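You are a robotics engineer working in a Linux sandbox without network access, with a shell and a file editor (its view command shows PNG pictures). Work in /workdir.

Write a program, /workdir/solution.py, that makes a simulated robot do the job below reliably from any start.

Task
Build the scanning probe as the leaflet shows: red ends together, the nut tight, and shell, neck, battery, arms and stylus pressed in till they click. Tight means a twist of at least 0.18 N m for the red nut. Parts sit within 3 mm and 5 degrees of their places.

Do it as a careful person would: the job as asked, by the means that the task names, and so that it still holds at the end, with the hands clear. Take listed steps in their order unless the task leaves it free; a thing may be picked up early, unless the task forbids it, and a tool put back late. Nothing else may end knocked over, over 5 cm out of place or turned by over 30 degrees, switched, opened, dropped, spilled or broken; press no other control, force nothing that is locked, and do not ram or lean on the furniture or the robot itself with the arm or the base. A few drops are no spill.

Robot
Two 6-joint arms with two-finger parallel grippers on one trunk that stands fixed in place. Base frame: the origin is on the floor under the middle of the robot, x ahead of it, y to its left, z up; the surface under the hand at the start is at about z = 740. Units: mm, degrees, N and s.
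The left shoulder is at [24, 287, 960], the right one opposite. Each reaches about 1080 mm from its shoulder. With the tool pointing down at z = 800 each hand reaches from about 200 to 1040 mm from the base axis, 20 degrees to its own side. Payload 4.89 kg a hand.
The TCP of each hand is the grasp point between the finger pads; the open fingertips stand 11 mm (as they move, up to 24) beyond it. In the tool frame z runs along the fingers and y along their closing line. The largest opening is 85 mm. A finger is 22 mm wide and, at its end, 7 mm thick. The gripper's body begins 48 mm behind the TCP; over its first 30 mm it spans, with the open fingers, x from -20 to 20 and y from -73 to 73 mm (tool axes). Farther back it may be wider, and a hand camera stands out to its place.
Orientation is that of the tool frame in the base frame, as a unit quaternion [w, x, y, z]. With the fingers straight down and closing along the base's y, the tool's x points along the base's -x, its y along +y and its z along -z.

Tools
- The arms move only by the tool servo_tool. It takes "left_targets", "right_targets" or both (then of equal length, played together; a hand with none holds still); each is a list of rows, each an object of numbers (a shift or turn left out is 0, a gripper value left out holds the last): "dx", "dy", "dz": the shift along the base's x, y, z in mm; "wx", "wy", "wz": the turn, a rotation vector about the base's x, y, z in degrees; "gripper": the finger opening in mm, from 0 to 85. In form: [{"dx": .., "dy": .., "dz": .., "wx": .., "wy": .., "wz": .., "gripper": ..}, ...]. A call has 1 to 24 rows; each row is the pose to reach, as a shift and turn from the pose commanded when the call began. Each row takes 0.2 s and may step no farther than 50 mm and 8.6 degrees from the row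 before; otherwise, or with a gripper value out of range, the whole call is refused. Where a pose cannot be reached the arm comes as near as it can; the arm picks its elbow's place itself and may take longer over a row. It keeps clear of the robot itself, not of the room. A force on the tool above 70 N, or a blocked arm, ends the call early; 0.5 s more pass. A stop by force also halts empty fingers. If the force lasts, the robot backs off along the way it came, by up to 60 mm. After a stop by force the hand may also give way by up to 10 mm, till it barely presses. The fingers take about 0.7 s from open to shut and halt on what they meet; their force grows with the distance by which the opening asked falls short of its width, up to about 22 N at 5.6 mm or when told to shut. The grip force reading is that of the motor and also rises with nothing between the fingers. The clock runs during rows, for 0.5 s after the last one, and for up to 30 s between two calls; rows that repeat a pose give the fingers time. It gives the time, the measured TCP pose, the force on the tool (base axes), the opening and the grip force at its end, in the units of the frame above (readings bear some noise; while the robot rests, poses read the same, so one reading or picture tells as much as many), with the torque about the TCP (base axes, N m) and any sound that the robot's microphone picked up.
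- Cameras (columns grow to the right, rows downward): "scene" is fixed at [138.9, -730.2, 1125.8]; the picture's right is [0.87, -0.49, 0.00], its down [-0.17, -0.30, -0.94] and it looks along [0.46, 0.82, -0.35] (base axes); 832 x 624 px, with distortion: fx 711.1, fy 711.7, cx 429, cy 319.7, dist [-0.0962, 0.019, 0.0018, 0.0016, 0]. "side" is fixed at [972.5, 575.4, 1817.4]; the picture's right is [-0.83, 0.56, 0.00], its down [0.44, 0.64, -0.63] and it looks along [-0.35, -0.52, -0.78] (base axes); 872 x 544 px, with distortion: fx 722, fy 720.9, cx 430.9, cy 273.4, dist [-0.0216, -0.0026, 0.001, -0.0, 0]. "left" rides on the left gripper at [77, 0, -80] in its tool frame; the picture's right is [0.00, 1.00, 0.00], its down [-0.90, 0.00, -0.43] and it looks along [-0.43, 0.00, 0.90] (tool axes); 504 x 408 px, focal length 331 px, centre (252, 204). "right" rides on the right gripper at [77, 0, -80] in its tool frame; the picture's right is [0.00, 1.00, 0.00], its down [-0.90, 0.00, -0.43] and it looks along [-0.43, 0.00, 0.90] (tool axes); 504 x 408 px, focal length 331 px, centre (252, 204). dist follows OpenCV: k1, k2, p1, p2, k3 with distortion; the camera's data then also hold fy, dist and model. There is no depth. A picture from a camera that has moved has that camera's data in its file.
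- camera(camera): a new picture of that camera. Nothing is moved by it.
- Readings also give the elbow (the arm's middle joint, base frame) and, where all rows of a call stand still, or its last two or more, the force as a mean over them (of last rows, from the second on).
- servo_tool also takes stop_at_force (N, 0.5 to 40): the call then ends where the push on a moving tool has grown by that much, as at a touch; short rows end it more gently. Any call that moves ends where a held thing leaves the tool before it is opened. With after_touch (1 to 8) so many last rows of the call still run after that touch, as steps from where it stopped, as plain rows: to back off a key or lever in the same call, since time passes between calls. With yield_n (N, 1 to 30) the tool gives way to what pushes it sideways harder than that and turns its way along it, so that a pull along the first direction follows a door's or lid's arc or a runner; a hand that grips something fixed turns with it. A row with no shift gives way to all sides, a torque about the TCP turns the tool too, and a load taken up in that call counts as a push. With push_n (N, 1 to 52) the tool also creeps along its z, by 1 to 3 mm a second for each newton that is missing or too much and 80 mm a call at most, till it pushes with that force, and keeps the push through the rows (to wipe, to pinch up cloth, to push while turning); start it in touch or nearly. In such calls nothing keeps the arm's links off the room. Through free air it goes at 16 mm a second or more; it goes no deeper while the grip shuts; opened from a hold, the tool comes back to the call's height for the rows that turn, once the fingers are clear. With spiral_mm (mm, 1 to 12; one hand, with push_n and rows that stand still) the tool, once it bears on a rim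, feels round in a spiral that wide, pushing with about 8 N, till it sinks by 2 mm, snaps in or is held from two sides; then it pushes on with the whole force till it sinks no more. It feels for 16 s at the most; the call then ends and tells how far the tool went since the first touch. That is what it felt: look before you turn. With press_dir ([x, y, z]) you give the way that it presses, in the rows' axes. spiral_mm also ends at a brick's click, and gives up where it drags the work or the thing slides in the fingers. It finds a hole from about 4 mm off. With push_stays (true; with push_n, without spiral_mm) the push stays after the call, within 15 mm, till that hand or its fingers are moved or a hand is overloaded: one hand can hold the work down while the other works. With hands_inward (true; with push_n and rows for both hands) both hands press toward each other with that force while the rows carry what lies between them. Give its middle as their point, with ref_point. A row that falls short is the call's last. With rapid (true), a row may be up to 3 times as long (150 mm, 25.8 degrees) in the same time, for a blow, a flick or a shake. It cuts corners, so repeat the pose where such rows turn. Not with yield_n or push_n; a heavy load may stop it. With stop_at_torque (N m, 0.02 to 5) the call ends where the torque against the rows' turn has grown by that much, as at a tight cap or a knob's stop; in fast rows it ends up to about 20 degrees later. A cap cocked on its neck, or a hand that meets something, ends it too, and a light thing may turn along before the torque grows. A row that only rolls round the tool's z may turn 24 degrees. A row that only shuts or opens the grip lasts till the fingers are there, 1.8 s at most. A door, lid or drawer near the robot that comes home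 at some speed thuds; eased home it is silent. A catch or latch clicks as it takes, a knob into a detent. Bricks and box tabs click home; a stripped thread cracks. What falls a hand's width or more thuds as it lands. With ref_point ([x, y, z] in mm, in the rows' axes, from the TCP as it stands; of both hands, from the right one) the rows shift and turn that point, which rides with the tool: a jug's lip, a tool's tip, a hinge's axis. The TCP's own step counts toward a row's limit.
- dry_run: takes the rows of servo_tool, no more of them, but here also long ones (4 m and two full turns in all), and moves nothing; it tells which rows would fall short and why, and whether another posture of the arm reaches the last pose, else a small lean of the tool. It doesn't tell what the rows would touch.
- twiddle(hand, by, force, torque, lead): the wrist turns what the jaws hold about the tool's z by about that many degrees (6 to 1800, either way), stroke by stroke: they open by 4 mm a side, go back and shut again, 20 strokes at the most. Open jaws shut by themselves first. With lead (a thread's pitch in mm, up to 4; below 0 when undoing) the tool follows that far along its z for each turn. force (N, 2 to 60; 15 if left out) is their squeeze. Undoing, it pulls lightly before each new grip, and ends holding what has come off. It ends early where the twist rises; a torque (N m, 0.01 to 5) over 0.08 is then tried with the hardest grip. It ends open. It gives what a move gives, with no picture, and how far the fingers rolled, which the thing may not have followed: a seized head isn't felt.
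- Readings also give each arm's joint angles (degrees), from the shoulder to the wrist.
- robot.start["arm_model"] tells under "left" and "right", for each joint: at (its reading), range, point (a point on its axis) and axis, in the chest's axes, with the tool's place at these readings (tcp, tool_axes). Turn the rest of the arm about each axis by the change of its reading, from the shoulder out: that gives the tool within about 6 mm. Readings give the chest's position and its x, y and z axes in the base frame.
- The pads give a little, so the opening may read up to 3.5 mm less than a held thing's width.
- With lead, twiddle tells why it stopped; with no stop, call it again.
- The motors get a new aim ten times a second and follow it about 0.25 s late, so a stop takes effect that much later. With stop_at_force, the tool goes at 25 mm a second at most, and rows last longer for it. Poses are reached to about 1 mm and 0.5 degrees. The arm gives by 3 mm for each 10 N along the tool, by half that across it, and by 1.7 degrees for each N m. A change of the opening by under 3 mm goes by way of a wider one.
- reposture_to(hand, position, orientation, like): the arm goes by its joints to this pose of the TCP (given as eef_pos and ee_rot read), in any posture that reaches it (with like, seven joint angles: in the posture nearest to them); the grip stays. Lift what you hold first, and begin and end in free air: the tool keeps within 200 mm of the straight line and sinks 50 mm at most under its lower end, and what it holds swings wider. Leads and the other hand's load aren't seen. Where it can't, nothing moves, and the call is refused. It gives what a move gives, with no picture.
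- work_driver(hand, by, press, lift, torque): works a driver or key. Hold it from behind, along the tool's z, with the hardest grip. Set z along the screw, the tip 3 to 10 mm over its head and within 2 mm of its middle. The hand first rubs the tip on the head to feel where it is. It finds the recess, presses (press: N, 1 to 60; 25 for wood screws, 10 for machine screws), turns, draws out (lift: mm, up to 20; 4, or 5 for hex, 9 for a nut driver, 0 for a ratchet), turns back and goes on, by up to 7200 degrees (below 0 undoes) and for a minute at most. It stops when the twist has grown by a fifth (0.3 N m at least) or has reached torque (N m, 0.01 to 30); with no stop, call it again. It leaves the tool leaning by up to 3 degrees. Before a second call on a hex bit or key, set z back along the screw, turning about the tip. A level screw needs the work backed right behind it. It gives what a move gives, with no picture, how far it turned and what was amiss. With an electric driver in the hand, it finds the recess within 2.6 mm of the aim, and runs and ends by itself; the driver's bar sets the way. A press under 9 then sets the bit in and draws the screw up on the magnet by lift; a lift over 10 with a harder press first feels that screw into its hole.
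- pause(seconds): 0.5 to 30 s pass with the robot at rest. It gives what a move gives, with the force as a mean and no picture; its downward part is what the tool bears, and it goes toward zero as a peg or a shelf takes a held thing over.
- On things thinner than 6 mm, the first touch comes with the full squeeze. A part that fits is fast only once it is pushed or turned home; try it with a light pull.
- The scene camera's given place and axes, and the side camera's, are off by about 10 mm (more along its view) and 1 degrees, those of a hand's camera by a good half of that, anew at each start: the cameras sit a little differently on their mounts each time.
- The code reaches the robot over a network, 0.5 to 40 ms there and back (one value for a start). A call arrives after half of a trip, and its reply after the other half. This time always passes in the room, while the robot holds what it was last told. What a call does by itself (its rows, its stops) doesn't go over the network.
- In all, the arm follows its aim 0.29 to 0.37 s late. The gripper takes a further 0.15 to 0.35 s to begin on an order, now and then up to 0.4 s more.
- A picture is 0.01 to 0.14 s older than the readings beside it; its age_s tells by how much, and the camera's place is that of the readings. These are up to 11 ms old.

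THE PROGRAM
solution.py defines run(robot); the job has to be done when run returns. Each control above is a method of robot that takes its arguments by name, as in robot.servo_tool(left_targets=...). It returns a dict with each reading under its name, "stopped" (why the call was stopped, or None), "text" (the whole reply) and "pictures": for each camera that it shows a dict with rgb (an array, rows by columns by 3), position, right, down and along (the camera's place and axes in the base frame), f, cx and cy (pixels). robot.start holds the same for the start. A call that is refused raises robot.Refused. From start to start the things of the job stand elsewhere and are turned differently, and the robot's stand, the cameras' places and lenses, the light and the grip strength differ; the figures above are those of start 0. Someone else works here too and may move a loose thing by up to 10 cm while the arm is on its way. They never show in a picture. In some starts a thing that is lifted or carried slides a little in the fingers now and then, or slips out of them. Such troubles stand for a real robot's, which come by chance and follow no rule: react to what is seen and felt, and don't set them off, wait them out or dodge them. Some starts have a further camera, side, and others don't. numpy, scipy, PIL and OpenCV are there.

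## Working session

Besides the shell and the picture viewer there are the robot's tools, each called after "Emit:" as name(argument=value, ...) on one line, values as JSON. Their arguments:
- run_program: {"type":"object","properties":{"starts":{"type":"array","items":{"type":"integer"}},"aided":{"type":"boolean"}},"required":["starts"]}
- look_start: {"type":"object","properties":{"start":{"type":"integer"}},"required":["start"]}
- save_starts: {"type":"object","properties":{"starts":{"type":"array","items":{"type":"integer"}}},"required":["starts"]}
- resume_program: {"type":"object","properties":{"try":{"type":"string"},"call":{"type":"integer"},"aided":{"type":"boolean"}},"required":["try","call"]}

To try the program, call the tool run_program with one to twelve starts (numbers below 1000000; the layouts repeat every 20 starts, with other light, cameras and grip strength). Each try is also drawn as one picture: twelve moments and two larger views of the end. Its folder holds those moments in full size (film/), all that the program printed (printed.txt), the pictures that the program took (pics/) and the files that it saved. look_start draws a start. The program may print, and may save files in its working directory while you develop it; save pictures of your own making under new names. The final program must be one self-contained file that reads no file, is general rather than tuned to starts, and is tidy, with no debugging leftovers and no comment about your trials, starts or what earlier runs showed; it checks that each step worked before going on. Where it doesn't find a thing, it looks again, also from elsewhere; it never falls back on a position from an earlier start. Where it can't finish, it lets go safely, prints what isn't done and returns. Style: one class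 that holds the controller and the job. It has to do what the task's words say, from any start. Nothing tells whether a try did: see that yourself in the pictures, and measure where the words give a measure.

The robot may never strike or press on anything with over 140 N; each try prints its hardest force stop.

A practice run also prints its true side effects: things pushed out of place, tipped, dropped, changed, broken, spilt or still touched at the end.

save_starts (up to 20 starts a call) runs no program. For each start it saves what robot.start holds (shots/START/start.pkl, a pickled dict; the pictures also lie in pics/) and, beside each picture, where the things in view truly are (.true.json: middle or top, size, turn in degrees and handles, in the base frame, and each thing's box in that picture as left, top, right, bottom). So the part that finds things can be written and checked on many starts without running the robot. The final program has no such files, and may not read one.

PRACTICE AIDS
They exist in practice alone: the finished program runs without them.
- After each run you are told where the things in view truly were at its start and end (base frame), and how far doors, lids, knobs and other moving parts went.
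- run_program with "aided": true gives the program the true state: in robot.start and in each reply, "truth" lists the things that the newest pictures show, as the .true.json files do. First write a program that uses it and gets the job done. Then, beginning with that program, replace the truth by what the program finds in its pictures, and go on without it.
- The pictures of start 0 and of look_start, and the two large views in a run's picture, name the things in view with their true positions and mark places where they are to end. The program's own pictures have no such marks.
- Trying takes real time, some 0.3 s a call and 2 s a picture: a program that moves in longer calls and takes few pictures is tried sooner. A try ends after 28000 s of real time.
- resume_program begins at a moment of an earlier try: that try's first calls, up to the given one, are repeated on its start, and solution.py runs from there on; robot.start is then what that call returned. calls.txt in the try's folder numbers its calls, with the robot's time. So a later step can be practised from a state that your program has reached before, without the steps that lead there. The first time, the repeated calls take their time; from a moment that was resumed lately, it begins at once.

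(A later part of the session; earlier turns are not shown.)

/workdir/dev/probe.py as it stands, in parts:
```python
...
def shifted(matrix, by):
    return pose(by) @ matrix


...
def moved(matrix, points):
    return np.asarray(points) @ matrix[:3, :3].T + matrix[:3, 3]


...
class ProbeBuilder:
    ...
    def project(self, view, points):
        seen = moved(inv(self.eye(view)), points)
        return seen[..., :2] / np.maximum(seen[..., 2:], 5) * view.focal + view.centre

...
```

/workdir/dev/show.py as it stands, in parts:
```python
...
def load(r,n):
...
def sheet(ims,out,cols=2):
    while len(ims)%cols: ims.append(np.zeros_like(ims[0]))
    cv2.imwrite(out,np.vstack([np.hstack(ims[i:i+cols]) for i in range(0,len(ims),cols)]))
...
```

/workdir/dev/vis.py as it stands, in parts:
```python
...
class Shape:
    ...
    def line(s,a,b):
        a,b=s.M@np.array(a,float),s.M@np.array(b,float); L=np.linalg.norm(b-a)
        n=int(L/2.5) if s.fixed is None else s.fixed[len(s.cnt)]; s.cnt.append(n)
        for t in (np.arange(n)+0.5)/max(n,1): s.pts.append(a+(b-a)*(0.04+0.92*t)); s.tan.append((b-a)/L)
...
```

Emit:
run_program(starts=[134,135,136,137], aided=true)

```text
start 134: the program ran to its end; ended at 1016 s after 460 calls; force stops 0; side effects: none; picture: runs/014_start134/film.png
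truly, at the start (base frame, mm): scanner base middle [724.0, -83.0, 755.0], turned 74.0 degrees; laser module middle [834.0, 122.0, 755.0], turned -4.0 degrees; camera module middle [630.0, -239.0, 755.0], turned -167.0 degrees; circuit board middle [640.0, 152.0, 759.0], turned -90.0 degrees; target hub middle [591.0, -19.0, 751.0], turned -174.0 degrees; scanner shell middle [717.0, 156.0, 765.0], turned -89.0 degrees; scanner neck middle [406.0, -199.0, 790.0], turned -122.0 degrees; grey battery middle [554.0, 226.0, 753.0], turned -100.0 degrees; red nut middle [587.0, 67.0, 748.0], turned 15.0 degrees; probe stylus middle [634.0, -386.0, 764.0], turned -90.0 degrees; target arm middle [752.0, -204.0, 763.0], turned -90.0 degrees; target arm middle [752.0, -254.0, 763.0], turned -90.0 degrees; target arm middle [752.0, -306.0, 763.0], turned -90.0 degrees; target arm middle [752.0, -356.0, 763.0], turned -90.0 degrees
truly, at the end (base frame, mm): scanner base middle [469.0, 87.0, 755.0], turned -89.0 degrees; laser module middle [467.0, 130.0, 776.0], turned -33.0 degrees; camera module middle [470.0, 45.0, 776.0], turned -89.0 degrees; circuit board middle [468.0, 87.0, 777.0], turned -89.0 degrees; target hub middle [468.0, 119.0, 874.0], turned -179.0 degrees; scanner shell middle [469.0, 79.0, 782.0], turned -89.0 degrees; scanner neck middle [468.0, 119.0, 849.0], turned -179.0 degrees; grey battery middle [469.0, 52.0, 812.0], turned -88.0 degrees; red nut middle [468.0, 119.0, 893.0], turned -149.0 degrees; probe stylus middle [477.0, -34.0, 748.0], turned -1.0 degrees; target arm middle [525.0, 120.0, 874.0], turned 91.0 degrees; target arm middle [467.0, 176.0, 874.0], turned -179.0 degrees; target arm middle [411.0, 118.0, 874.0], turned -89.0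 degrees; target arm middle [469.0, 62.0, 874.0], turned 1.0 degrees
Mishap: the laser can't be found.
The probe is built.
t 1015.7 real 1476 built 14 {'snap': 8, 'pop': 1} twist -0.3

start 135: the program ran to its end; ended at 960 s after 462 calls; force stops 0; side effects: none; picture: runs/014_start135/film.png
truly, at the start (base frame, mm): scanner base middle [515.0, 206.0, 755.0], turned -51.0 degrees; laser module middle [699.0, 78.0, 755.0], turned -80.0 degrees; camera module middle [731.0, 202.0, 755.0], turned 16.0 degrees; circuit board middle [590.0, 302.0, 759.0], turned -90.0 degrees; target hub middle [394.0, -208.0, 751.0], turned 100.0 degrees; scanner shell middle [705.0, 360.0, 765.0], turned 85.0 degrees; scanner neck middle [638.0, 12.0, 790.0], turned -148.0 degrees; grey battery middle [560.0, 13.0, 753.0], turned -75.0 degrees; red nut middle [646.0, 146.0, 748.0], turned -20.0 degrees; probe stylus middle [584.0, -236.0, 764.0], turned -90.0 degrees; target arm middle [702.0, -55.0, 763.0], turned -90.0 degrees; target arm middle [702.0, -105.0, 763.0], turned -90.0 degrees; target arm middle [702.0, -156.0, 763.0], turned -90.0 degrees; target arm middle [702.0, -206.0, 763.0], turned -90.0 degrees; module carton middle [900.0, -370.0, 770.0], turned -95.0 degrees; scanner leaflet middle [925.0, 70.0, 873.0], turned -90.0 degrees
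truly, at the end (base frame, mm): scanner base middle [439.0, 151.0, 755.0], turned -178.0 degrees; laser module middle [482.0, 153.0, 776.0], turned -170.0 degrees; camera module middle [397.0, 150.0, 776.0], turned -178.0 degrees; circuit board middle [439.0, 152.0, 777.0], turned -178.0 degrees; target hub middle [471.0, 152.0, 874.0], turned 92.0 degrees; scanner shell middle [431.0, 151.0, 782.0], turned -179.0 degrees; scanner neck middle [471.0, 152.0, 849.0], turned -179.0 degrees; grey battery middle [404.0, 151.0, 812.0], turned 1.0 degrees; red nut middle [471.0, 152.0, 893.0], turned 134.0 degrees; probe stylus middle [584.0, -236.0, 764.0], turned -90.0 degrees; target arm middle [702.0, -55.0, 763.0], turned -90.0 degrees; target arm middle [702.0, -105.0, 763.0], turned -90.0 degrees; target arm middle [702.0, -156.0, 763.0], turned -90.0 degrees; target arm middle [702.0, -206.0, 763.0], turned -90.0 degrees
Mishap: the nut has slipped.
Mishap: the right hand was stopped: stopped in row 4 (right hand): the held thing left the tool; the commanded pose is now the measured one.
Mishap: the arm can't be picked up.
Mishap: the right hand was stopped: stopped in row 3 (right hand): the held thing left the tool; the commanded pose is now the measured one.
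Mishap: the right hand was stopped: stopped in row 3 (right hand): the held thing left the tool; the commanded pose is now the measured one.
Mishap: the right hand was stopped: stopped in row 3 (right hand): the held thing left the tool; the commanded pose is now the measured one.
Not done: the arm, the arm, the arm, the arm, the stylus.
t 960.0 real 1121 built 9 {'snap': 3} twist 0.6

start 136: the program ran to its end; ended at 1052 s after 479 calls; force stops 0; side effects: none; picture: runs/014_start136/film.png
truly, at the start (base frame, mm): scanner base middle [636.0, 178.0, 755.0], turned -170.0 degrees; laser module middle [768.0, 37.0, 755.0], turned 141.0 degrees; camera module middle [714.0, 20.0, 755.0], turned -22.0 degrees; circuit board middle [590.0, 302.0, 759.0], turned -90.0 degrees; target hub middle [583.0, -353.0, 751.0], turned -140.0 degrees; scanner shell middle [619.0, 411.0, 765.0], turned 3.0 degrees; scanner neck middle [536.0, -1.0, 790.0], turned -107.0 degrees; grey battery middle [685.0, 303.0, 753.0], turned 96.0 degrees; red nut middle [645.0, 17.0, 748.0], turned -101.0 degrees; probe stylus middle [584.0, -236.0, 764.0], turned -90.0 degrees; target arm middle [702.0, -55.0, 763.0], turned -90.0 degrees; target arm middle [702.0, -105.0, 763.0], turned -90.0 degrees; target arm middle [702.0, -156.0, 763.0], turned -90.0 degrees; target arm middle [702.0, -206.0, 763.0], turned -90.0 degrees
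truly, at the end (base frame, mm): scanner base middle [438.0, 151.0, 755.0], turned -88.0 degrees; laser module middle [437.0, 193.0, 776.0], turned 144.0 degrees; camera module middle [439.0, 108.0, 776.0], turned -88.0 degrees; circuit board middle [438.0, 150.0, 777.0], turned -88.0 degrees; target hub middle [437.0, 182.0, 874.0], turned 1.0 degrees; scanner shell middle [438.0, 143.0, 782.0], turned -88.0 degrees; scanner neck middle [437.0, 183.0, 849.0], turned -88.0 degrees; grey battery middle [439.0, 116.0, 812.0], turned -89.0 degrees; red nut middle [437.0, 183.0, 893.0], turned -118.0 degrees; probe stylus middle [443.0, 21.0, 748.0], turned -1.0 degrees; target arm middle [494.0, 184.0, 874.0], turned 91.0 degrees; target arm middle [436.0, 240.0, 874.0], turned -179.0 degrees; target arm middle [380.0, 181.0, 874.0], turned -89.0 degrees
Mishap: the left hand can't reach [437. 196. 950.].
Mishap: the left hand can't reach [ 420.  480. 1020.].
The probe is built.
t 1052.5 real 1545 built 14 {'pop': 1, 'snap': 8} twist 0.6

start 137: the program ran to its end; ended at 1149 s after 568 calls; force stops 0; side effects: none; picture: runs/014_start137/film.png
truly, at the start (base frame, mm): scanner base middle [563.0, 97.0, 755.0], turned -77.0 degrees; laser module middle [626.0, 369.0, 755.0], turned 24.0 degrees; camera module middle [758.0, 209.0, 755.0], turned 119.0 degrees; circuit board middle [640.0, 302.0, 759.0], turned -90.0 degrees; target hub middle [596.0, -85.0, 751.0], turned 73.0 degrees; scanner shell middle [510.0, 287.0, 765.0], turned 108.0 degrees; scanner neck middle [695.0, 67.0, 790.0], turned -83.0 degrees; grey battery middle [804.0, 97.0, 753.0], turned 94.0 degrees; red nut middle [639.0, 72.0, 748.0], turned 97.0 degrees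; probe stylus middle [634.0, -236.0, 764.0], turned -90.0 degrees; target arm middle [752.0, -55.0, 763.0], turned -90.0 degrees; target arm middle [752.0, -105.0, 763.0], turned -90.0 degrees; target arm middle [752.0, -156.0, 763.0], turned -90.0 degrees; target arm middle [752.0, -206.0, 763.0], turned -90.0 degrees
truly, at the end (base frame, mm): scanner base middle [454.0, 77.0, 755.0], turned -89.0 degrees; laser module middle [453.0, 121.0, 776.0], turned -3.0 degrees; camera module middle [455.0, 35.0, 776.0], turned 1.0 degrees; circuit board middle [454.0, 77.0, 777.0], turned -89.0 degrees; target hub middle [454.0, 110.0, 874.0], turned 91.0 degrees; scanner shell middle [454.0, 69.0, 782.0], turned -89.0 degrees; scanner neck middle [454.0, 109.0, 849.0], turned -89.0 degrees; grey battery middle [455.0, 42.0, 812.0], turned -89.0 degrees; red nut middle [454.0, 109.0, 893.0], turned 73.0 degrees; probe stylus middle [459.0, -130.0, 748.0], turned -79.0 degrees; target arm middle [511.0, 111.0, 874.0], turned 91.0 degrees; target arm middle [453.0, 167.0, 874.0], turned -179.0 degrees; target arm middle [396.0, 109.0, 874.0], turned -89.0 degrees; target arm middle [455.0, 52.0, 874.0], turned 1.0 degrees
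Mishap: the probe isn't where it was.
Mishap: the base can't be found.
Mishap: the base can't be found.
Mishap: the base can't be found.
Mishap: the base can't be found.
Mishap: the base can't be found.
Mishap: the base can't be found.
Mishap: the base can't be found.
Mishap: the base can't be found.
Mishap: the base can't be found.
Not done: the stylus.
t 1149.3 real 1524 built 13 {'snap': 8, 'pop': 1} twist 0.2
```

```bash
cd /workdir/runs/014_start134; grep -n "heard\|Mishap\|^ *[0-9.]* *!" log.txt | cut -c1-260; echo; awk '/> install stylus/{f=1} f' log.txt | cut -c1-240 | tail -42
```

```text
35:  25.9    ! survey RuntimeError("the laser can't be found")
292: 295.6      . l  [469.9  78.9 790.8] [  0.1  -0.2 -90.2] n4 gNone err [0.1 0.4 1.8] 0.4 F [ 1.4 -0.4 -3. ] T [-0.04, -0.06, 0.0] w 56.1 {'stop_at_force': np.float64(4.910054158140106)} heard: snap stopped in row 3 (left hand): the force on the tool changed
335: 333.0      . r  [470.4 111.4 889.4] [-0.1 -0.  -0.1] n3 gNone err [-0.  -0.1  1.7] 0.3 F [-1.1 -2.   4.7] T [0.09, 0.07, 0.0] w 10.7 {'stop_at_force': np.float64(4.739985135225239)} heard: snap
379: 372.7      . l  [469.6  44.6 832.5] [-0.1  0.2 90.5] n4 gNone err [-0.1 -0.4  3. ] 0.5 F [-1.3  2.1  5.9] T [-0.03, -0.06, -0.04] w 34.1 {'stop_at_force': np.float64(7.140023341795372)} heard: snap stopped in row 4 (left hand): the force on the tool chang
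567: 704.1      . r  [499.8  12.6 888.2] [ -0.1 -29.1  90.3] n7 gNone err [ 0.  -1.7  0.5] 0.3 F [-0.4 -4.5 -0. ] T [0.0, 0.03, 0.15] w 14.3 {'stop_at_force': np.float64(5.416103347753947)} heard: snap
641: 771.3      . r  [469.4 -18.5 888.1] [ -0.1 -29.8  90.9] n7 gNone err [-0.4 -1.3 -0.1] 0.4 F [-1.  -4.   1.5] T [0.07, 0.03, 0.07] w 13.8 {'stop_at_force': np.float64(6.542409850607436)} heard: snap
716: 839.9      . r  [437.7  12.  887.8] [  0.  -29.7  90.9] n8 gNone err [ 0.2 -2.3  0.4] 0.3 F [-2.  -7.3  1.7] T [-0.13, 0.0, -0.03] w 14.4 {'stop_at_force': np.float64(7.186306802471285)} heard: snap stopped in row 8 (right hand): the force on the tool cha
792: 912.7      . r  [468.8  46.2 887.5] [ -0.2 -29.5  90.7] n7 gNone err [ 0.  -1.8  0.4] 0.2 F [ 1.5 -4.9  0.3] T [-0.08, -0.03, -0.13] w 14.0 {'stop_at_force': np.float64(6.477779968102837)} heard: snap
863: 989.2      . r  [472.4 -29.8 796. ] [  0.2 -26.   90.5] n8 gNone err [ 2.8 -9.5 -1.6] 3.7 F [-0.1 -0.2 -0.3] T [-0.03, -0.03, 0.0] w 16.2 {'stop_at_force': np.float64(11.72689474659327)} heard: pop stopped in row 5 (right hand): the force on the tool chan
869: 997.9      . r  [473.1 -24.4 796.7] [ -0.1 -24.3  90.3] n6 gNone err [ 3.5 -4.7 -0.9] 5.3 F [ 0.6 -0.2 -0.5] T [-0.04, 0.01, 0.01] w 15.4 {'stop_at_force': np.float64(13.134813724394872)} heard: snap stopped in row 5 (right hand): the force on the tool ch

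 974.0      . r  [474.3 -31.4 797.5] [  0.1 -26.2  90.6] n6 gNone err [ 1.9 -1.6 -2.4] 3.4 F [-0.4 -4.2 -1.3] T [-0.13, 0.02, 0.03] w 16.2 {'stop_at_force': 7}
 975.4      . r  [474.7 -36.5 796.2] [ -0.  -26.5  90.7] n4 gNone err [ 2.2 -0.2 -2.4] 3.2 F [-0.3 -0.1 -0.5] T [-0.02, 0.0, 0.02] w 16.2 {'stop_at_force': 6}
 977.3      . r  [474.4 -31.4 796.1] [  0.1 -26.1  90.7] n6 gNone err [ 2.  -1.6 -2.5] 3.6 F [-0.4 -5.5 -0.6] T [-0.15, -0.01, 0.02] w 16.2 {'stop_at_force': 7}
 978.7      . r  [473.6 -36.4 795.8] [ -0.  -26.5  90.7] n4 gNone err [ 1.9 -0.1 -1.7] 3.2 F [ 0.1  0.1 -0.2] T [0.01, 0.01, 0.01] w 16.2 {'stop_at_force': 6}
 980.6      . r  [473.  -31.6 795.6] [  0.  -26.2  90.6] n6 gNone err [ 1.5 -1.8 -1.9] 3.5 F [ 0.6 -5.7  0.7] T [-0.12, -0.02, -0.03] w 16.2 {'stop_at_force': 7}
 982.0      . r  [472.  -36.6 795.3] [  0.  -26.5  90.7] n4 gNone err [ 1.7 -0.2 -2. ] 3.2 F [ 0.1 -0.2 -0.5] T [0.02, 0.0, -0.03] w 16.2 {'stop_at_force': 6}
 983.9      . r  [472.3 -31.6 795.6] [  0.  -26.3  90.6] n6 gNone err [ 2.1 -1.7 -1.7] 3.3 F [ 0.5 -3.6 -1. ] T [-0.1, -0.04, -0.02] w 16.2 {'stop_at_force': 7}
 983.9     > press right 8
 985.0      . r  [472.4 -31.6 795.6] [  0.1 -26.2  90.7] n3 gNone err [ 2.2 -2.  -1.6] 3.4 F [-0.9 -6.7  0.8] T [-0.01, 0.0, 0.02] w 16.2 {'stop_at_force': np.float64(3.642478965794636)} stopped in row 3 (right hand): the force on the tool 
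 986.2      . r  [472.4 -31.6 795.6] [  0.1 -26.2  90.7] n3 gNone err [ 2.5 -0.8 -2.1] 3.4 F [ 0.2 -0.5 -0.1] T [-0.02, -0.01, -0.03] w 16.2 {'stop_at_force': 3}
 987.6      . r  [472.6 -30.5 795.7] [  0.1 -26.2  90.7] n8 gNone err [  2.9 -10.9  -2. ] 3.4 F [-0.3 -0.1 -1.1] T [0.02, 0.03, 0.01] w 16.2 {'stop_at_force': np.float64(11.298156815725884)} stopped in row 4 (right hand): the force on the t
 989.2      . r  [472.4 -29.8 796. ] [  0.2 -26.   90.5] n8 gNone err [ 2.8 -9.5 -1.6] 3.7 F [-0.1 -0.2 -0.3] T [-0.03, -0.03, 0.0] w 16.2 {'stop_at_force': np.float64(11.72689474659327)} heard: pop stopped in row 5 (right hand): the force 
 990.6      . r  [472.3 -28.5 796.2] [  0.3 -26.1  90.5] n7 gNone err [ 2.6 -8.2 -1.5] 3.6 F [-0.3 -0.3 -0.8] T [-0.03, -0.01, 0.01] w 16.2 {'stop_at_force': np.float64(11.623105114838276)} stopped in row 4 (right hand): the force on the to
 992.1      . r  [472.4 -27.5 796.2] [  0.  -26.1  90.5] n7 gNone err [ 2.8 -7.1 -1.4] 3.5 F [ 0.6 -0.5 -0.3] T [0.0, -0.01, -0.01] w 16.2 {'stop_at_force': np.float64(11.526953299738892)} stopped in row 5 (right hand): the force on the too
 993.6      . r  [472.3 -26.8 796.4] [ -0.  -25.6  90.6] n6 gNone err [ 2.6 -6.3 -1.3] 4.1 F [ 1.8 -0.3 -0.6] T [-0.03, 0.0, -0.01] w 15.4 {'stop_at_force': np.float64(11.309634140710822)} stopped in row 5 (right hand): the force on the too
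 995.0      . r  [472.5 -26.  796.6] [  0.1 -25.2  90.3] n6 gNone err [ 2.6 -5.7 -1.1] 4.5 F [ 0.5 -1.2 -0.8] T [0.01, -0.04, 0.0] w 15.4 {'stop_at_force': np.float64(11.486386454543537)} stopped in row 4 (right hand): the force on the tool
 996.3      . r  [472.7 -25.7 796.5] [ -0.1 -25.2  90.3] n5 gNone err [ 2.9 -5.1 -1.1] 4.5 F [-0.7 -1.  -0.8] T [-0.02, -0.02, 0.0] w 15.4 {'stop_at_force': np.float64(10.611661938129998)} stopped in row 4 (right hand): the force on the too
 997.9      . r  [473.1 -24.4 796.7] [ -0.1 -24.3  90.3] n6 gNone err [ 3.5 -4.7 -0.9] 5.3 F [ 0.6 -0.2 -0.5] T [-0.04, 0.01, 0.01] w 15.4 {'stop_at_force': np.float64(13.134813724394872)} heard: snap stopped in row 5 (right hand): the forc
 999.0      . r  [473.  -24.4 796.7] [ -0.1 -24.3  90.3] n2 gNone err [ 3.1  0.1 -1. ] 5.3 F [-0.4 -1.  -0.5] T [0.0, 0.01, 0.0] w 15.4 
 999.0     < press 0.7
 999.0    < insert True
 999.0    > let_go right 60
1000.8     . r  [473.  -24.4 796.7] [ -0.1 -24.3  90.3] n1 g27.4 err [ 3.1  0.1 -1. ] 5.3 F [-0.  -0.3  0. ] T [-0.02, 0.0, -0.02] w 27.5 
1002.5     . r  [473.3 -54.4 848.5] [ -0.  -24.3  90.2] n5 gNone err [ 2.9 -0.2 -1.3] 5.4 F [-0.1  0.4  0.6] T [0.01, 0.0, -0.01] w 27.5 
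1002.5    > find_work right
1002.5     TRUTH probe stylus [477. -34. 748.] -1.0 tilt 90
1002.5     TRUTH target arm [525. 120. 874.] 91.0 tilt 90
1002.5     TRUTH target arm [467. 176. 874.] -179.0 tilt 90
1002.5     TRUTH target arm [411. 118. 874.] -89.0 tilt 90
1002.5     TRUTH target arm [469.  61. 874.] 1.0 tilt 90
1002.5     LOOK 77 right shell [469.0, 79.0, 782.0] -89.0 neck [468.0, 119.0, 849.0] -179.0 hub [468.0, 119.0, 874.0] -179.0 nut [468.0, 119.0, 893.0] -149.0
1002.5     fit 77 base 8 0.39 [468.2  82.3 740. ] y-88.8 d [-0.1  1.9 -0. ] [-0.   0.   0.1]
1002.5     refind 77 base 0.39 [468.4  87.2 740. ] y-88.6 d [-4.9  0.3 -0. ] [-0.   0.   0.2]
1002.5     fit 77 base 8 0.63 [468.4  87.2 740. ] y-88.6 d [ 0.2  4.9 -0. ] [-0.   0.   0.2]
1002.5     fit 77 hub 6 0.60 [467.6 119.6 863.7] y1.1 d [-0.   0.1  0.1] [-0.   0.  -0.1]
1002.5   > withdraw 
1002.5    > free_hands 
1002.5     > let_go left 60
1005.9      . l  [467.6 140.7 890.6] [ -0.1  -0.2 -89. ] n1 g58.0 err [-0.1  6.7  0.3] 0.3 F [0.2 0.3 0.2] T [0.01, -0.01, 0.0] w 58.7 
1007.5      . l  [467.8 140.5 950.3] [ -0.1  -0.2 -89. ] n5 gNone err [ 0.1  6.5 -0. ] 0.3 F [ 0.  -0.5  0.1] T [-0.02, -0.02, -0.03] w 58.7 
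1012.0    . r  [ 422.6 -479.6 1018.9] [-0.3  3.9 -0.7] n19 g85 err [ 2.6  0.4 -1.1] 4.0 F [-0.6  0.3  0.4] T [0.0, 0.03, -0.01] w 84.9 
1015.7    . l  [ 419.9  485.1 1020.4] [-0.3  0.   0.2] n15 g85 err [-0.1  5.1  0.4] 0.4 F [0.4 0.1 0.1] T [0.0, -0.01, 0.02] w 85.1 
```

View /workdir/runs/014_start134/film.png

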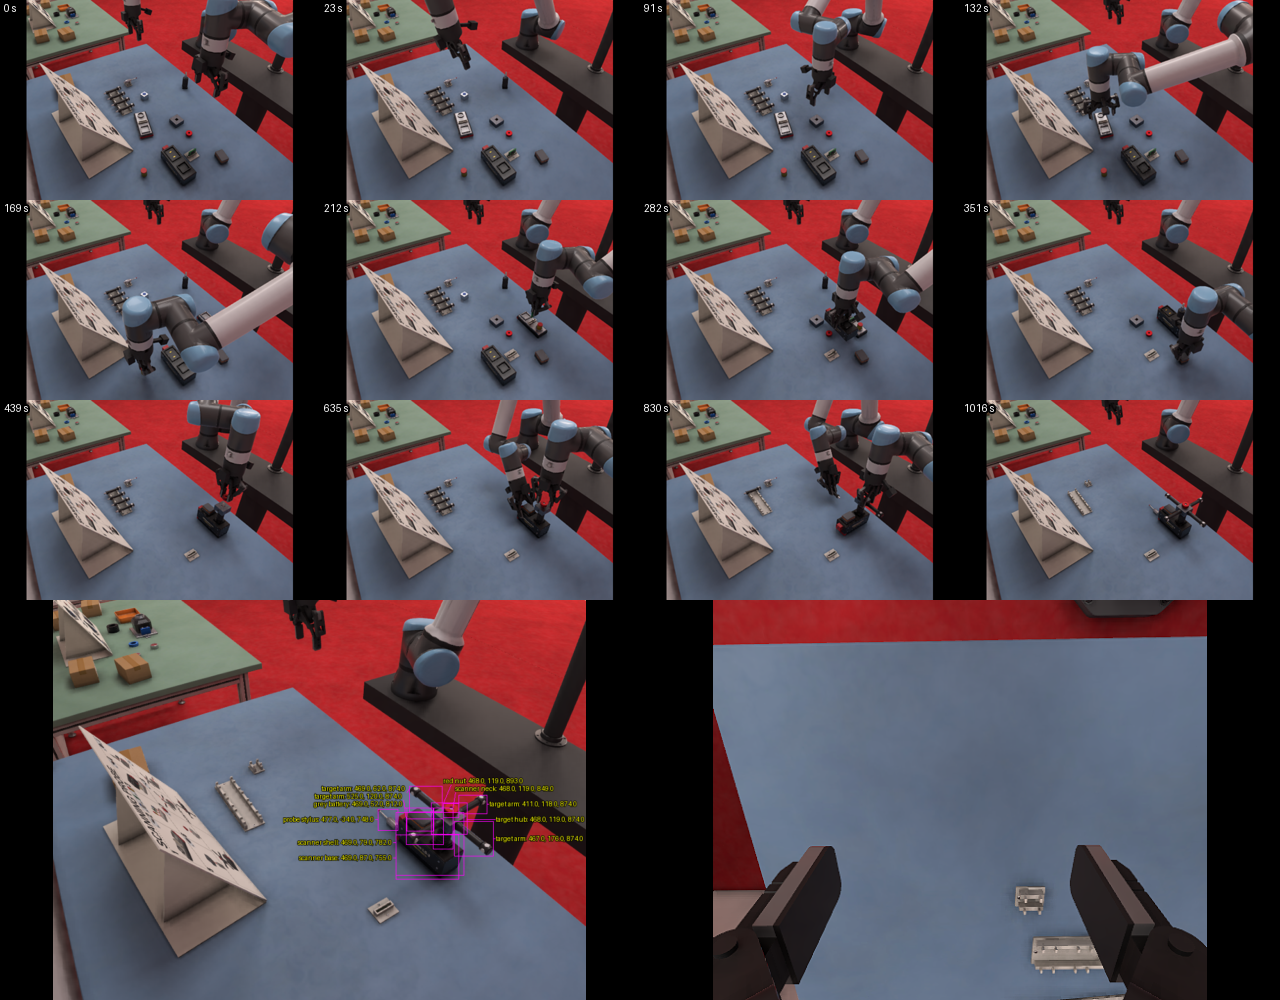

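```bash
cd /workdir/runs/014_start134; awk '/> install stylus/{f=1} f' log.txt | cut -c1-230 | head -62
```

```text
 916.6   > install stylus
 916.6    > turn_work -90.0
 916.6    > pick_up stylus
 916.6     plan stylus right 9.5 [ 673.4 -385.1  764.2] y0.4 [469.9   4.9 777.2] y91.1
 921.0     . r  [ 643.9 -385.3  909.7] [ -0.  -30.    0.5] n15 g85 err [-0.4 -0.  -0. ] 0.0 F [0.4 0.7 0.1] T [0.01, 0.0, -0.03] w 84.8 
 922.8     . r  [ 644.  -386.   812.5] [ -0.  -30.    0.6] n6 g85 err [-0.3 -0.7  0.2] 0.2 F [-0.1  0.   0.1] T [0.01, 0.01, -0.02] w 84.8 
 922.8     LOOK 75 right shell [469.0, 72.0, 782.0] -89.0 neck [468.0, 112.0, 849.0] -179.0 hub [468.0, 112.0, 874.0] -179.0 nut [468.0, 112.0, 893.0] -149.0
 922.8     refind 75 stylus 0.69 [ 674.6 -384.8  764.2] y0.1 d [1.2 0.3 0. ] [ 0.   0.  -0.3]
 922.8     > take right stylus
 925.1      . r  [ 645.1 -384.2  799.1] [ -0.  -29.9   0.1] n4 g30 err [-0.4  0.6 -0.2] 0.1 F [-0.4  0.  -0.8] T [0.02, 0.03, 0.0] w 29.9 
 926.7      . r  [ 645.8 -384.8  785.9] [ -0.  -30.    0.1] n5 gNone err [ 0.3  0.  -0. ] 0.0 F [-0.1 -0.3 -0.4] T [0.0, 0.01, -0.01] w 29.9 {'stop_at_force': 8}
 928.2      . r  [ 645.7 -384.8  786. ] [ -0.  -30.    0.1] n1 g0 err [0.2 0.  0.1] 0.0 F [-0.1  0.1 -0. ] T [0.02, -0.01, -0.01] w 16.2 
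 929.8      . r  [ 645.7 -384.9  800.5] [ -0.  -30.    0.1] n5 gNone err [ 0.2 -0.1 -0.4] 0.0 F [ 0.1  0.1 -0. ] T [-0.01, -0.01, -0.02] w 16.2 {'stop_at_force': 15}
 929.8     < take True
 933.5    . r  [ 473.2 -138.6  798.5] [  0.1 -30.3  91.3] n15 gNone err [ 0.5 -0.  -0.5] 0.3 F [-0.8  0.  -0.9] T [0.02, -0.02, 0.01] w 16.2 
 933.5    > insert right stylus
 935.3     . r  [471.8 -48.  799. ] [  0.1 -30.3  91.3] n6 gNone err [0.9 0.6 0. ] 0.3 F [-0.6  0.6 -1.1] T [0.01, -0.01, -0.02] w 16.2 
 935.3     > find_work right
 935.3      TRUTH probe stylus [472. -59. 777.] 2.0 tilt 90
 935.3      LOOK 76 right shell [469.0, 72.0, 782.0] -89.0 neck [468.0, 112.0, 849.0] -179.0 hub [468.0, 112.0, 874.0] -179.0 nut [468.0, 112.0, 893.0] -149.0
 935.3      > check_grip stylus
 935.3       fit 76 stylus 1 0.70 [471.1 -18.6 777.4] y91.2 d [-0.1 -0.2 -0.1] [ 0.1 -0.4 -0. ]
 935.3      fit 76 base 7 0.47 [468.3  80.4 740. ] y-88.9 d [-0.1 -0.1 -0. ] [-0.  0. -0.]
 935.3      fit 76 hub 6 0.00 [467.6 112.7 863.6] y1.0 d [0. 0. 0.] [-0.  0.  0.]
 935.3     > feel_in right 9.6
 937.9      . r  [470.7 -36.4 799.6] [ -0.1 -29.4  91.3] n6 gNone err [ 0.  -0.   0.3] 0.3 F [-0.   0.  -0.7] T [0.03, 0.0, 0.03] w 16.2 {'stop_at_force': 6}
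 939.5      . r  [470.9 -33.5 799. ] [ -0.  -29.1  91.1] n6 gNone err [ 0.4 -3.6 -0.3] 0.5 F [-1.   0.4 -0.5] T [-0.01, -0.03, 0.01] w 16.2 {'stop_at_force': 7} stopped in row 5 (right hand): the force on the tool changed by as mu
 940.7      . r  [470.  -36.2 799.1] [ -0.  -29.1  91.1] n3 gNone err [ 0.3  0.2 -0.2] 0.5 F [-0.2  0.2 -0.2] T [0.03, -0.01, 0.01] w 16.2 {'stop_at_force': 6}
 942.3      . r  [469.7 -33.  798.8] [ -0.  -28.8  91.1] n6 gNone err [ 0.2 -3.1 -0.5] 0.9 F [-0.6 -0.4  0. ] T [-0.02, 0.0, -0.02] w 16.2 {'stop_at_force': 7} stopped in row 5 (right hand): the force on the tool changed by as muc
 943.5      . r  [470.3 -35.8 799.6] [ -0.  -28.7  91. ] n3 gNone err [ 0.1  0.6 -0.5] 0.9 F [-0.2 -0.1  0.1] T [0.02, -0.01, 0.02] w 16.2 {'stop_at_force': 6}
 945.4      . r  [470.  -32.7 799.6] [ -0.1 -28.3  90.9] n6 gNone err [-0.  -2.8 -0.5] 1.3 F [-0.6 -6.8 -0.2] T [-0.01, 0.0, -0.02] w 16.2 {'stop_at_force': 7} stopped in row 6 (right hand): the force on the tool changed by as muc
 946.6      . r  [471.5 -36.  799.5] [  0.  -28.4  90.9] n3 gNone err [ 0.3  0.3 -0.6] 1.2 F [ 0.  -0.4 -0.3] T [-0.02, 0.03, 0.01] w 16.2 {'stop_at_force': 6}
 948.3      . r  [471.2 -32.7 799.3] [ -0.1 -28.   91. ] n6 gNone err [ 0.2 -2.9 -0.8] 1.6 F [ 0.3 -8.2  0.5] T [-0.03, 0.02, 0.0] w 16.2 {'stop_at_force': 7} stopped in row 6 (right hand): the force on the tool changed by as much
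 949.5      . r  [472.2 -36.5 798.3] [ -0.2 -28.1  91. ] n3 gNone err [ 0.5 -0.2 -1. ] 1.6 F [ 0.2  0.1 -0.3] T [-0.01, -0.01, 0.01] w 16.2 {'stop_at_force': 6}
 951.2      . r  [472.  -32.3 798.1] [ -0.1 -27.6  90.9] n6 gNone err [ 0.5 -2.5 -1.2] 2.1 F [ 0.  -7.9  0. ] T [0.0, 0.01, 0.01] w 16.2 {'stop_at_force': 7} stopped in row 6 (right hand): the force on the tool changed by as much 
 952.7      . r  [472.1 -35.9 796.9] [ -0.1 -27.6  90.9] n4 gNone err [ 0.9  0.4 -1.5] 2.1 F [-0.3 -0.1 -0.4] T [0.04, 0.01, 0.04] w 16.2 {'stop_at_force': 6}
 954.4      . r  [472.1 -32.2 796.9] [ -0.1 -27.2  90.8] n6 gNone err [ 1.1 -2.4 -1.5] 2.4 F [ 0.6 -7.9  0.2] T [-0.03, -0.01, -0.01] w 16.2 {'stop_at_force': 7} stopped in row 6 (right hand): the force on the tool changed by as m
 955.8      . r  [471.5 -36.6 796.5] [ -0.1 -27.2  90.8] n4 gNone err [ 1.3 -0.2 -1.9] 2.4 F [ 0.1  0.1 -0.3] T [-0.02, -0.01, 0.02] w 16.2 {'stop_at_force': 6}
 957.5      . r  [471.4 -32.2 796.5] [ -0.1 -27.   90.9] n6 gNone err [ 1.4 -2.3 -1.9] 2.6 F [-0.7 -7.   0.3] T [-0.01, 0.0, 0.0] w 16.2 {'stop_at_force': 7} stopped in row 6 (right hand): the force on the tool changed by as much 
 959.0      . r  [470.  -35.8 797.5] [ -0.  -27.   90.8] n4 gNone err [ 1.3  0.6 -1.8] 2.7 F [ 0.1 -0.1  0.1] T [0.02, 0.02, -0.01] w 16.2 {'stop_at_force': 6}
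 960.9      . r  [470.  -31.9 797.4] [ -0.  -26.7  90.8] n6 gNone err [ 1.5 -2.  -1.9] 3.0 F [-1.1 -6.5  0.3] T [-0.13, 0.03, 0.03] w 16.2 {'stop_at_force': 7}
 962.3      . r  [470.4 -36.7 798.3] [ -0.  -27.   90.8] n4 gNone err [ 1.3 -0.3 -2.2] 2.7 F [-0.3  0.2 -0.4] T [-0.01, -0.02, 0.01] w 16.2 {'stop_at_force': 6}
 964.0      . r  [470.8 -31.9 798.2] [ -0.  -26.5  90.7] n6 gNone err [ 1.8 -2.  -2.3] 3.2 F [ 0.6 -6.7 -1.2] T [-0.02, 0.01, 0.02] w 16.2 {'stop_at_force': 7} stopped in row 6 (right hand): the force on the tool changed by as muc
 965.5      . r  [471.7 -36.  799.1] [ -0.  -26.5  90.7] n4 gNone err [ 1.4  0.4 -2.1] 3.2 F [-0.2 -0.2 -0.1] T [0.02, 0.0, -0.01] w 16.2 {'stop_at_force': 6}
 967.4      . r  [472.4 -31.6 798.8] [  0.  -26.3  90.6] n6 gNone err [ 2.2 -1.7 -2.4] 3.3 F [ 0.2 -4.5  0.4] T [-0.04, -0.01, -0.02] w 16.2 {'stop_at_force': 7}
 968.8      . r  [473.3 -35.9 798.8] [  0.  -26.5  90.7] n4 gNone err [ 1.6  0.4 -2.2] 3.2 F [-0.2 -0.5 -0.2] T [0.01, 0.02, 0.01] w 16.2 {'stop_at_force': 6}
 970.7      . r  [473.7 -31.4 798.5] [  0.  -26.3  90.6] n6 gNone err [ 2.2 -1.6 -2.5] 3.3 F [ 0.  -4.6  0.3] T [-0.07, -0.03, 0.0] w 16.2 {'stop_at_force': 7}
 972.1      . r  [474.5 -36.  798.3] [  0.  -26.5  90.7] n4 gNone err [ 2.   0.3 -1.6] 3.2 F [-0.   0.1 -0.2] T [0.0, 0.01, -0.01] w 16.2 {'stop_at_force': 6}
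 974.0      . r  [474.3 -31.4 797.5] [  0.1 -26.2  90.6] n6 gNone err [ 1.9 -1.6 -2.4] 3.4 F [-0.4 -4.2 -1.3] T [-0.13, 0.02, 0.03] w 16.2 {'stop_at_force': 7}
 975.4      . r  [474.7 -36.5 796.2] [ -0.  -26.5  90.7] n4 gNone err [ 2.2 -0.2 -2.4] 3.2 F [-0.3 -0.1 -0.5] T [-0.02, 0.0, 0.02] w 16.2 {'stop_at_force': 6}
 977.3      . r  [474.4 -31.4 796.1] [  0.1 -26.1  90.7] n6 gNone err [ 2.  -1.6 -2.5] 3.6 F [-0.4 -5.5 -0.6] T [-0.15, -0.01, 0.02] w 16.2 {'stop_at_force': 7}
 978.7      . r  [473.6 -36.4 795.8] [ -0.  -26.5  90.7] n4 gNone err [ 1.9 -0.1 -1.7] 3.2 F [ 0.1  0.1 -0.2] T [0.01, 0.01, 0.01] w 16.2 {'stop_at_force': 6}
 980.6      . r  [473.  -31.6 795.6] [  0.  -26.2  90.6] n6 gNone err [ 1.5 -1.8 -1.9] 3.5 F [ 0.6 -5.7  0.7] T [-0.12, -0.02, -0.03] w 16.2 {'stop_at_force': 7}
 982.0      . r  [472.  -36.6 795.3] [  0.  -26.5  90.7] n4 gNone err [ 1.7 -0.2 -2. ] 3.2 F [ 0.1 -0.2 -0.5] T [0.02, 0.0, -0.03] w 16.2 {'stop_at_force': 6}
 983.9      . r  [472.3 -31.6 795.6] [  0.  -26.3  90.6] n6 gNone err [ 2.1 -1.7 -1.7] 3.3 F [ 0.5 -3.6 -1. ] T [-0.1, -0.04, -0.02] w 16.2 {'stop_at_force': 7}
 983.9     > press right 8
 985.0      . r  [472.4 -31.6 795.6] [  0.1 -26.2  90.7] n3 gNone err [ 2.2 -2.  -1.6] 3.4 F [-0.9 -6.7  0.8] T [-0.01, 0.0, 0.02] w 16.2 {'stop_at_force': np.float64(3.642478965794636)} stopped in row 3 (right hand): the force on
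 986.2      . r  [472.4 -31.6 795.6] [  0.1 -26.2  90.7] n3 gNone err [ 2.5 -0.8 -2.1] 3.4 F [ 0.2 -0.5 -0.1] T [-0.02, -0.01, -0.03] w 16.2 {'stop_at_force': 3}
 987.6      . r  [472.6 -30.5 795.7] [  0.1 -26.2  90.7] n8 gNone err [  2.9 -10.9  -2. ] 3.4 F [-0.3 -0.1 -1.1] T [0.02, 0.03, 0.01] w 16.2 {'stop_at_force': np.float64(11.298156815725884)} stopped in row 4 (right hand): the forc
 989.2      . r  [472.4 -29.8 796. ] [  0.2 -26.   90.5] n8 gNone err [ 2.8 -9.5 -1.6] 3.7 F [-0.1 -0.2 -0.3] T [-0.03, -0.03, 0.0] w 16.2 {'stop_at_force': np.float64(11.72689474659327)} heard: pop stopped in row 5 (right hand): 
 990.6      . r  [472.3 -28.5 796.2] [  0.3 -26.1  90.5] n7 gNone err [ 2.6 -8.2 -1.5] 3.6 F [-0.3 -0.3 -0.8] T [-0.03, -0.01, 0.01] w 16.2 {'stop_at_force': np.float64(11.623105114838276)} stopped in row 4 (right hand): the force
 992.1      . r  [472.4 -27.5 796.2] [  0.  -26.1  90.5] n7 gNone err [ 2.8 -7.1 -1.4] 3.5 F [ 0.6 -0.5 -0.3] T [0.0, -0.01, -0.01] w 16.2 {'stop_at_force': np.float64(11.526953299738892)} stopped in row 5 (right hand): the force 
```

```bash
cd /workdir/dev; python3 - <<'E'
import pickle,glob
seen=set()
for f in sorted(glob.glob('/workdir/runs/01[234]*/calls.txt'))[:1]:
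    print(open(f).read()[:600])
E
grep -h "stopped in" /workdir/runs/00[89]*/printed.txt | cut -c1-500 | sed 's/[0-9]\+/N/g' | sort | uniq -c | sort -rn | head -8
K=2 python3 show.py /tmp/m.png 014_start134:76 014_start134:77
```

```text
1 2.9 s servo_tool
2 5.2 s servo_tool
3 5.2 s camera
4 7.8 s servo_tool
5 7.8 s camera
6 10.3 s servo_tool
7 10.4 s camera
8 12.9 s servo_tool
9 12.9 s camera
10 16.1 s servo_tool
11 18.2 s servo_tool
12 18.2 s camera
13 20.7 s servo_tool
14 20.8 s camera
15 23.3 s servo_tool
16 23.3 s camera
17 25.9 s servo_tool
18 25.9 s camera
19 46.9 s servo_tool
20 47.0 s camera
21 50.5 s servo_tool
22 50.5 s camera
23 54.0 s servo_tool
24 54.0 s camera
25 65.2 s servo_tool
26 68.4 s servo_tool
27 68.5 s camera
28 72.0 s servo_tool
29 72.0 s camera
30 75.5 s servo_tool
31 75.6 s camera
32 86.3 s servo_too
      1 stopped in row N (right hand): the held thing left the tool; the commanded pose is now the measured one
      1    NOTE N.N ['stopped in row N (right hand): the torque grew by the amount asked; the commanded pose is now the measured one']
      1    NOTE N.N ['stopped in row N (right hand): the held thing left the tool; the commanded pose is now the measured one']
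      1    NOTE N.N ['stopped in row N (left hand): the held thing left the tool; the commanded pose is now the measured one']
```

View /tmp/m.png

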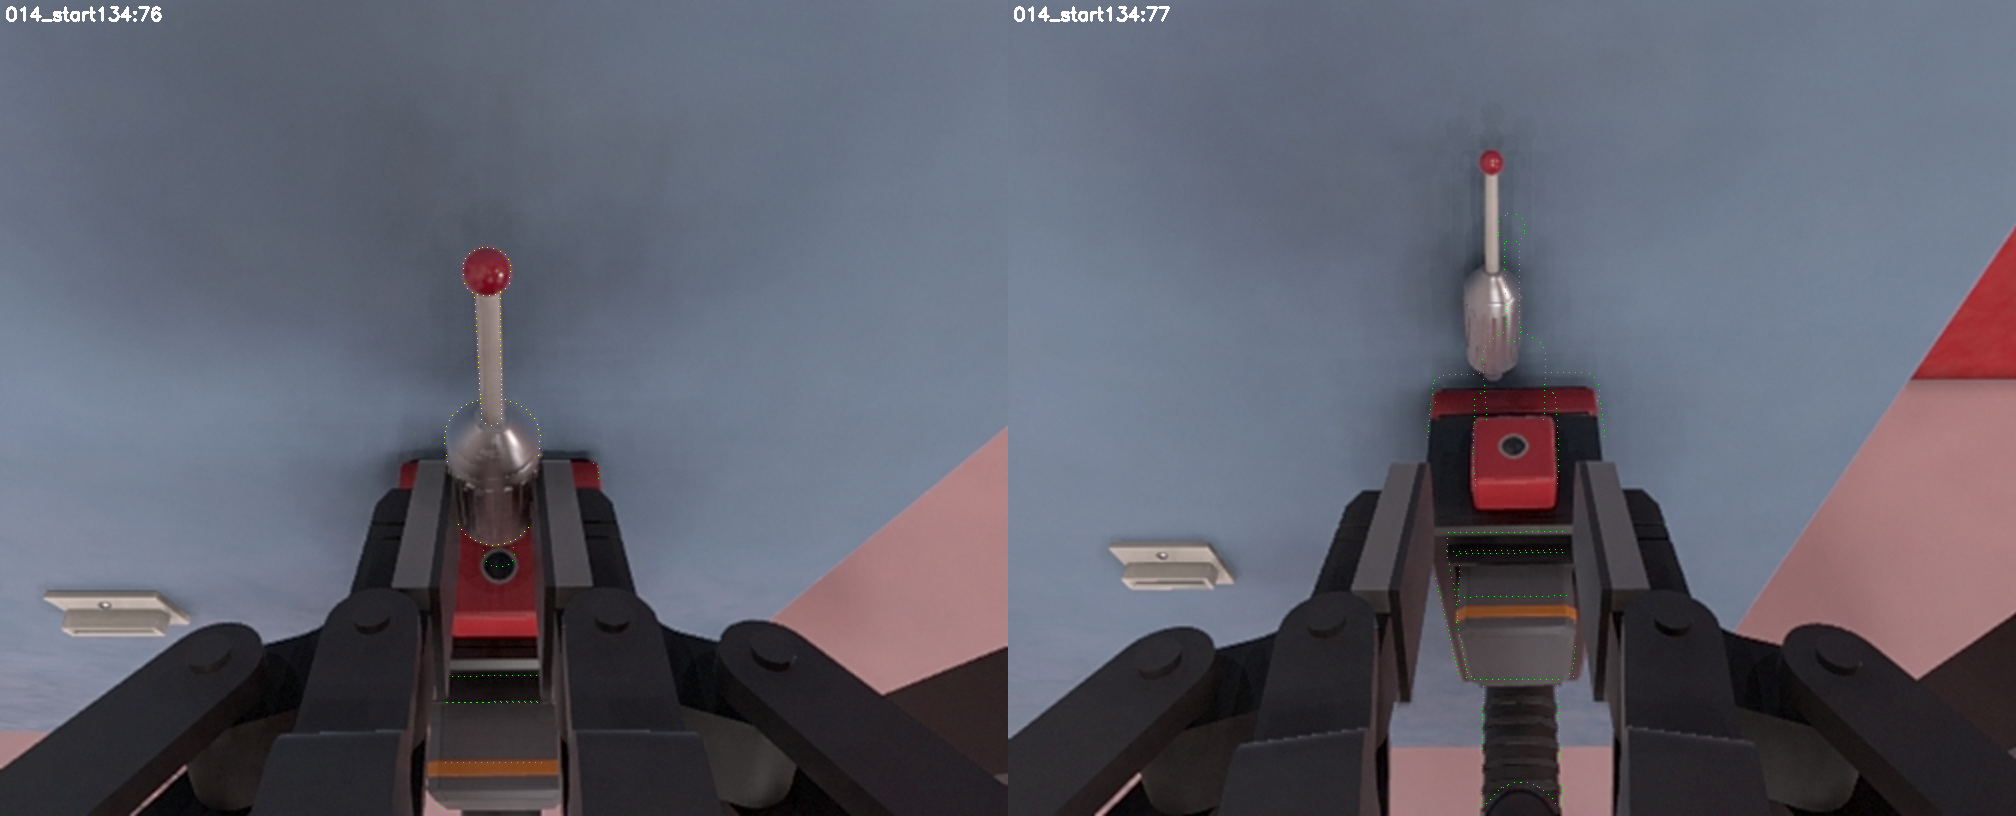

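```bash
cd /workdir/dev; cat > /tmp/z.py <<'E'
from show import *
ims=[]
for r,n,c in (('014_start134',76,(248,275)),('014_start134',77,(252,228))):
    b,v=load(r,n); k=8
    if n==77:
        for o in b.built: o.pose=shifted(o.pose,(0.1,6.8,0))
    im=cv2.resize(np.uint8(255*(v.rgb/255.)**0.7),None,fx=k,fy=k,interpolation=cv2.INTER_CUBIC)[...,::-1].copy()
    sh=[o for o in b.built if o.name=='shell'][0]
    for sol,col in ((sh.solids[-1],(0,255,0)),(sh.solids[-2],(255,255,0))):
        for e in sol.edges:
            p=b.project(v,moved(sh.pose,e[:2])); cv2.line(im,tuple(np.int32((p[0]+.5)*k)),tuple(np.int32((p[1]+.5)*k)),col,1)
    x,y=np.array(c)*k; ims.append(im[y-400:y+400,x-400:x+400])
sheet(ims,'/tmp/m.png')
E
PYTHONPATH=. python3 /tmp/z.py; grep -n "stylus" /workdir/runs/009_start0/printed.txt | head
```

```text
172:stylus in 0 gap -2.8 t 712.6 p [400.4, -117.8, 798.6] w [ 21.27 -24.79  78.52] F [0.2, -0.9, -0.4] None T [-0.02, 0.01, -0.03] open 16.1 21.7 Traceback (most recent call last):
  File "/tmp/z.py", line 1, in <module>
    from show import *
  File "/workdir/dev/show.py", line 2, in <module>
    import sys,pickle,os; sys.path.insert(0,'/workdir/dev'); from probe import *
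                                                             ^^^^^^^^^^^^^^^^^^^
  File "/workdir/dev/probe.py", line 9, in <module>
    import cv2
ModuleNotFoundError: No module named 'cv2'
```

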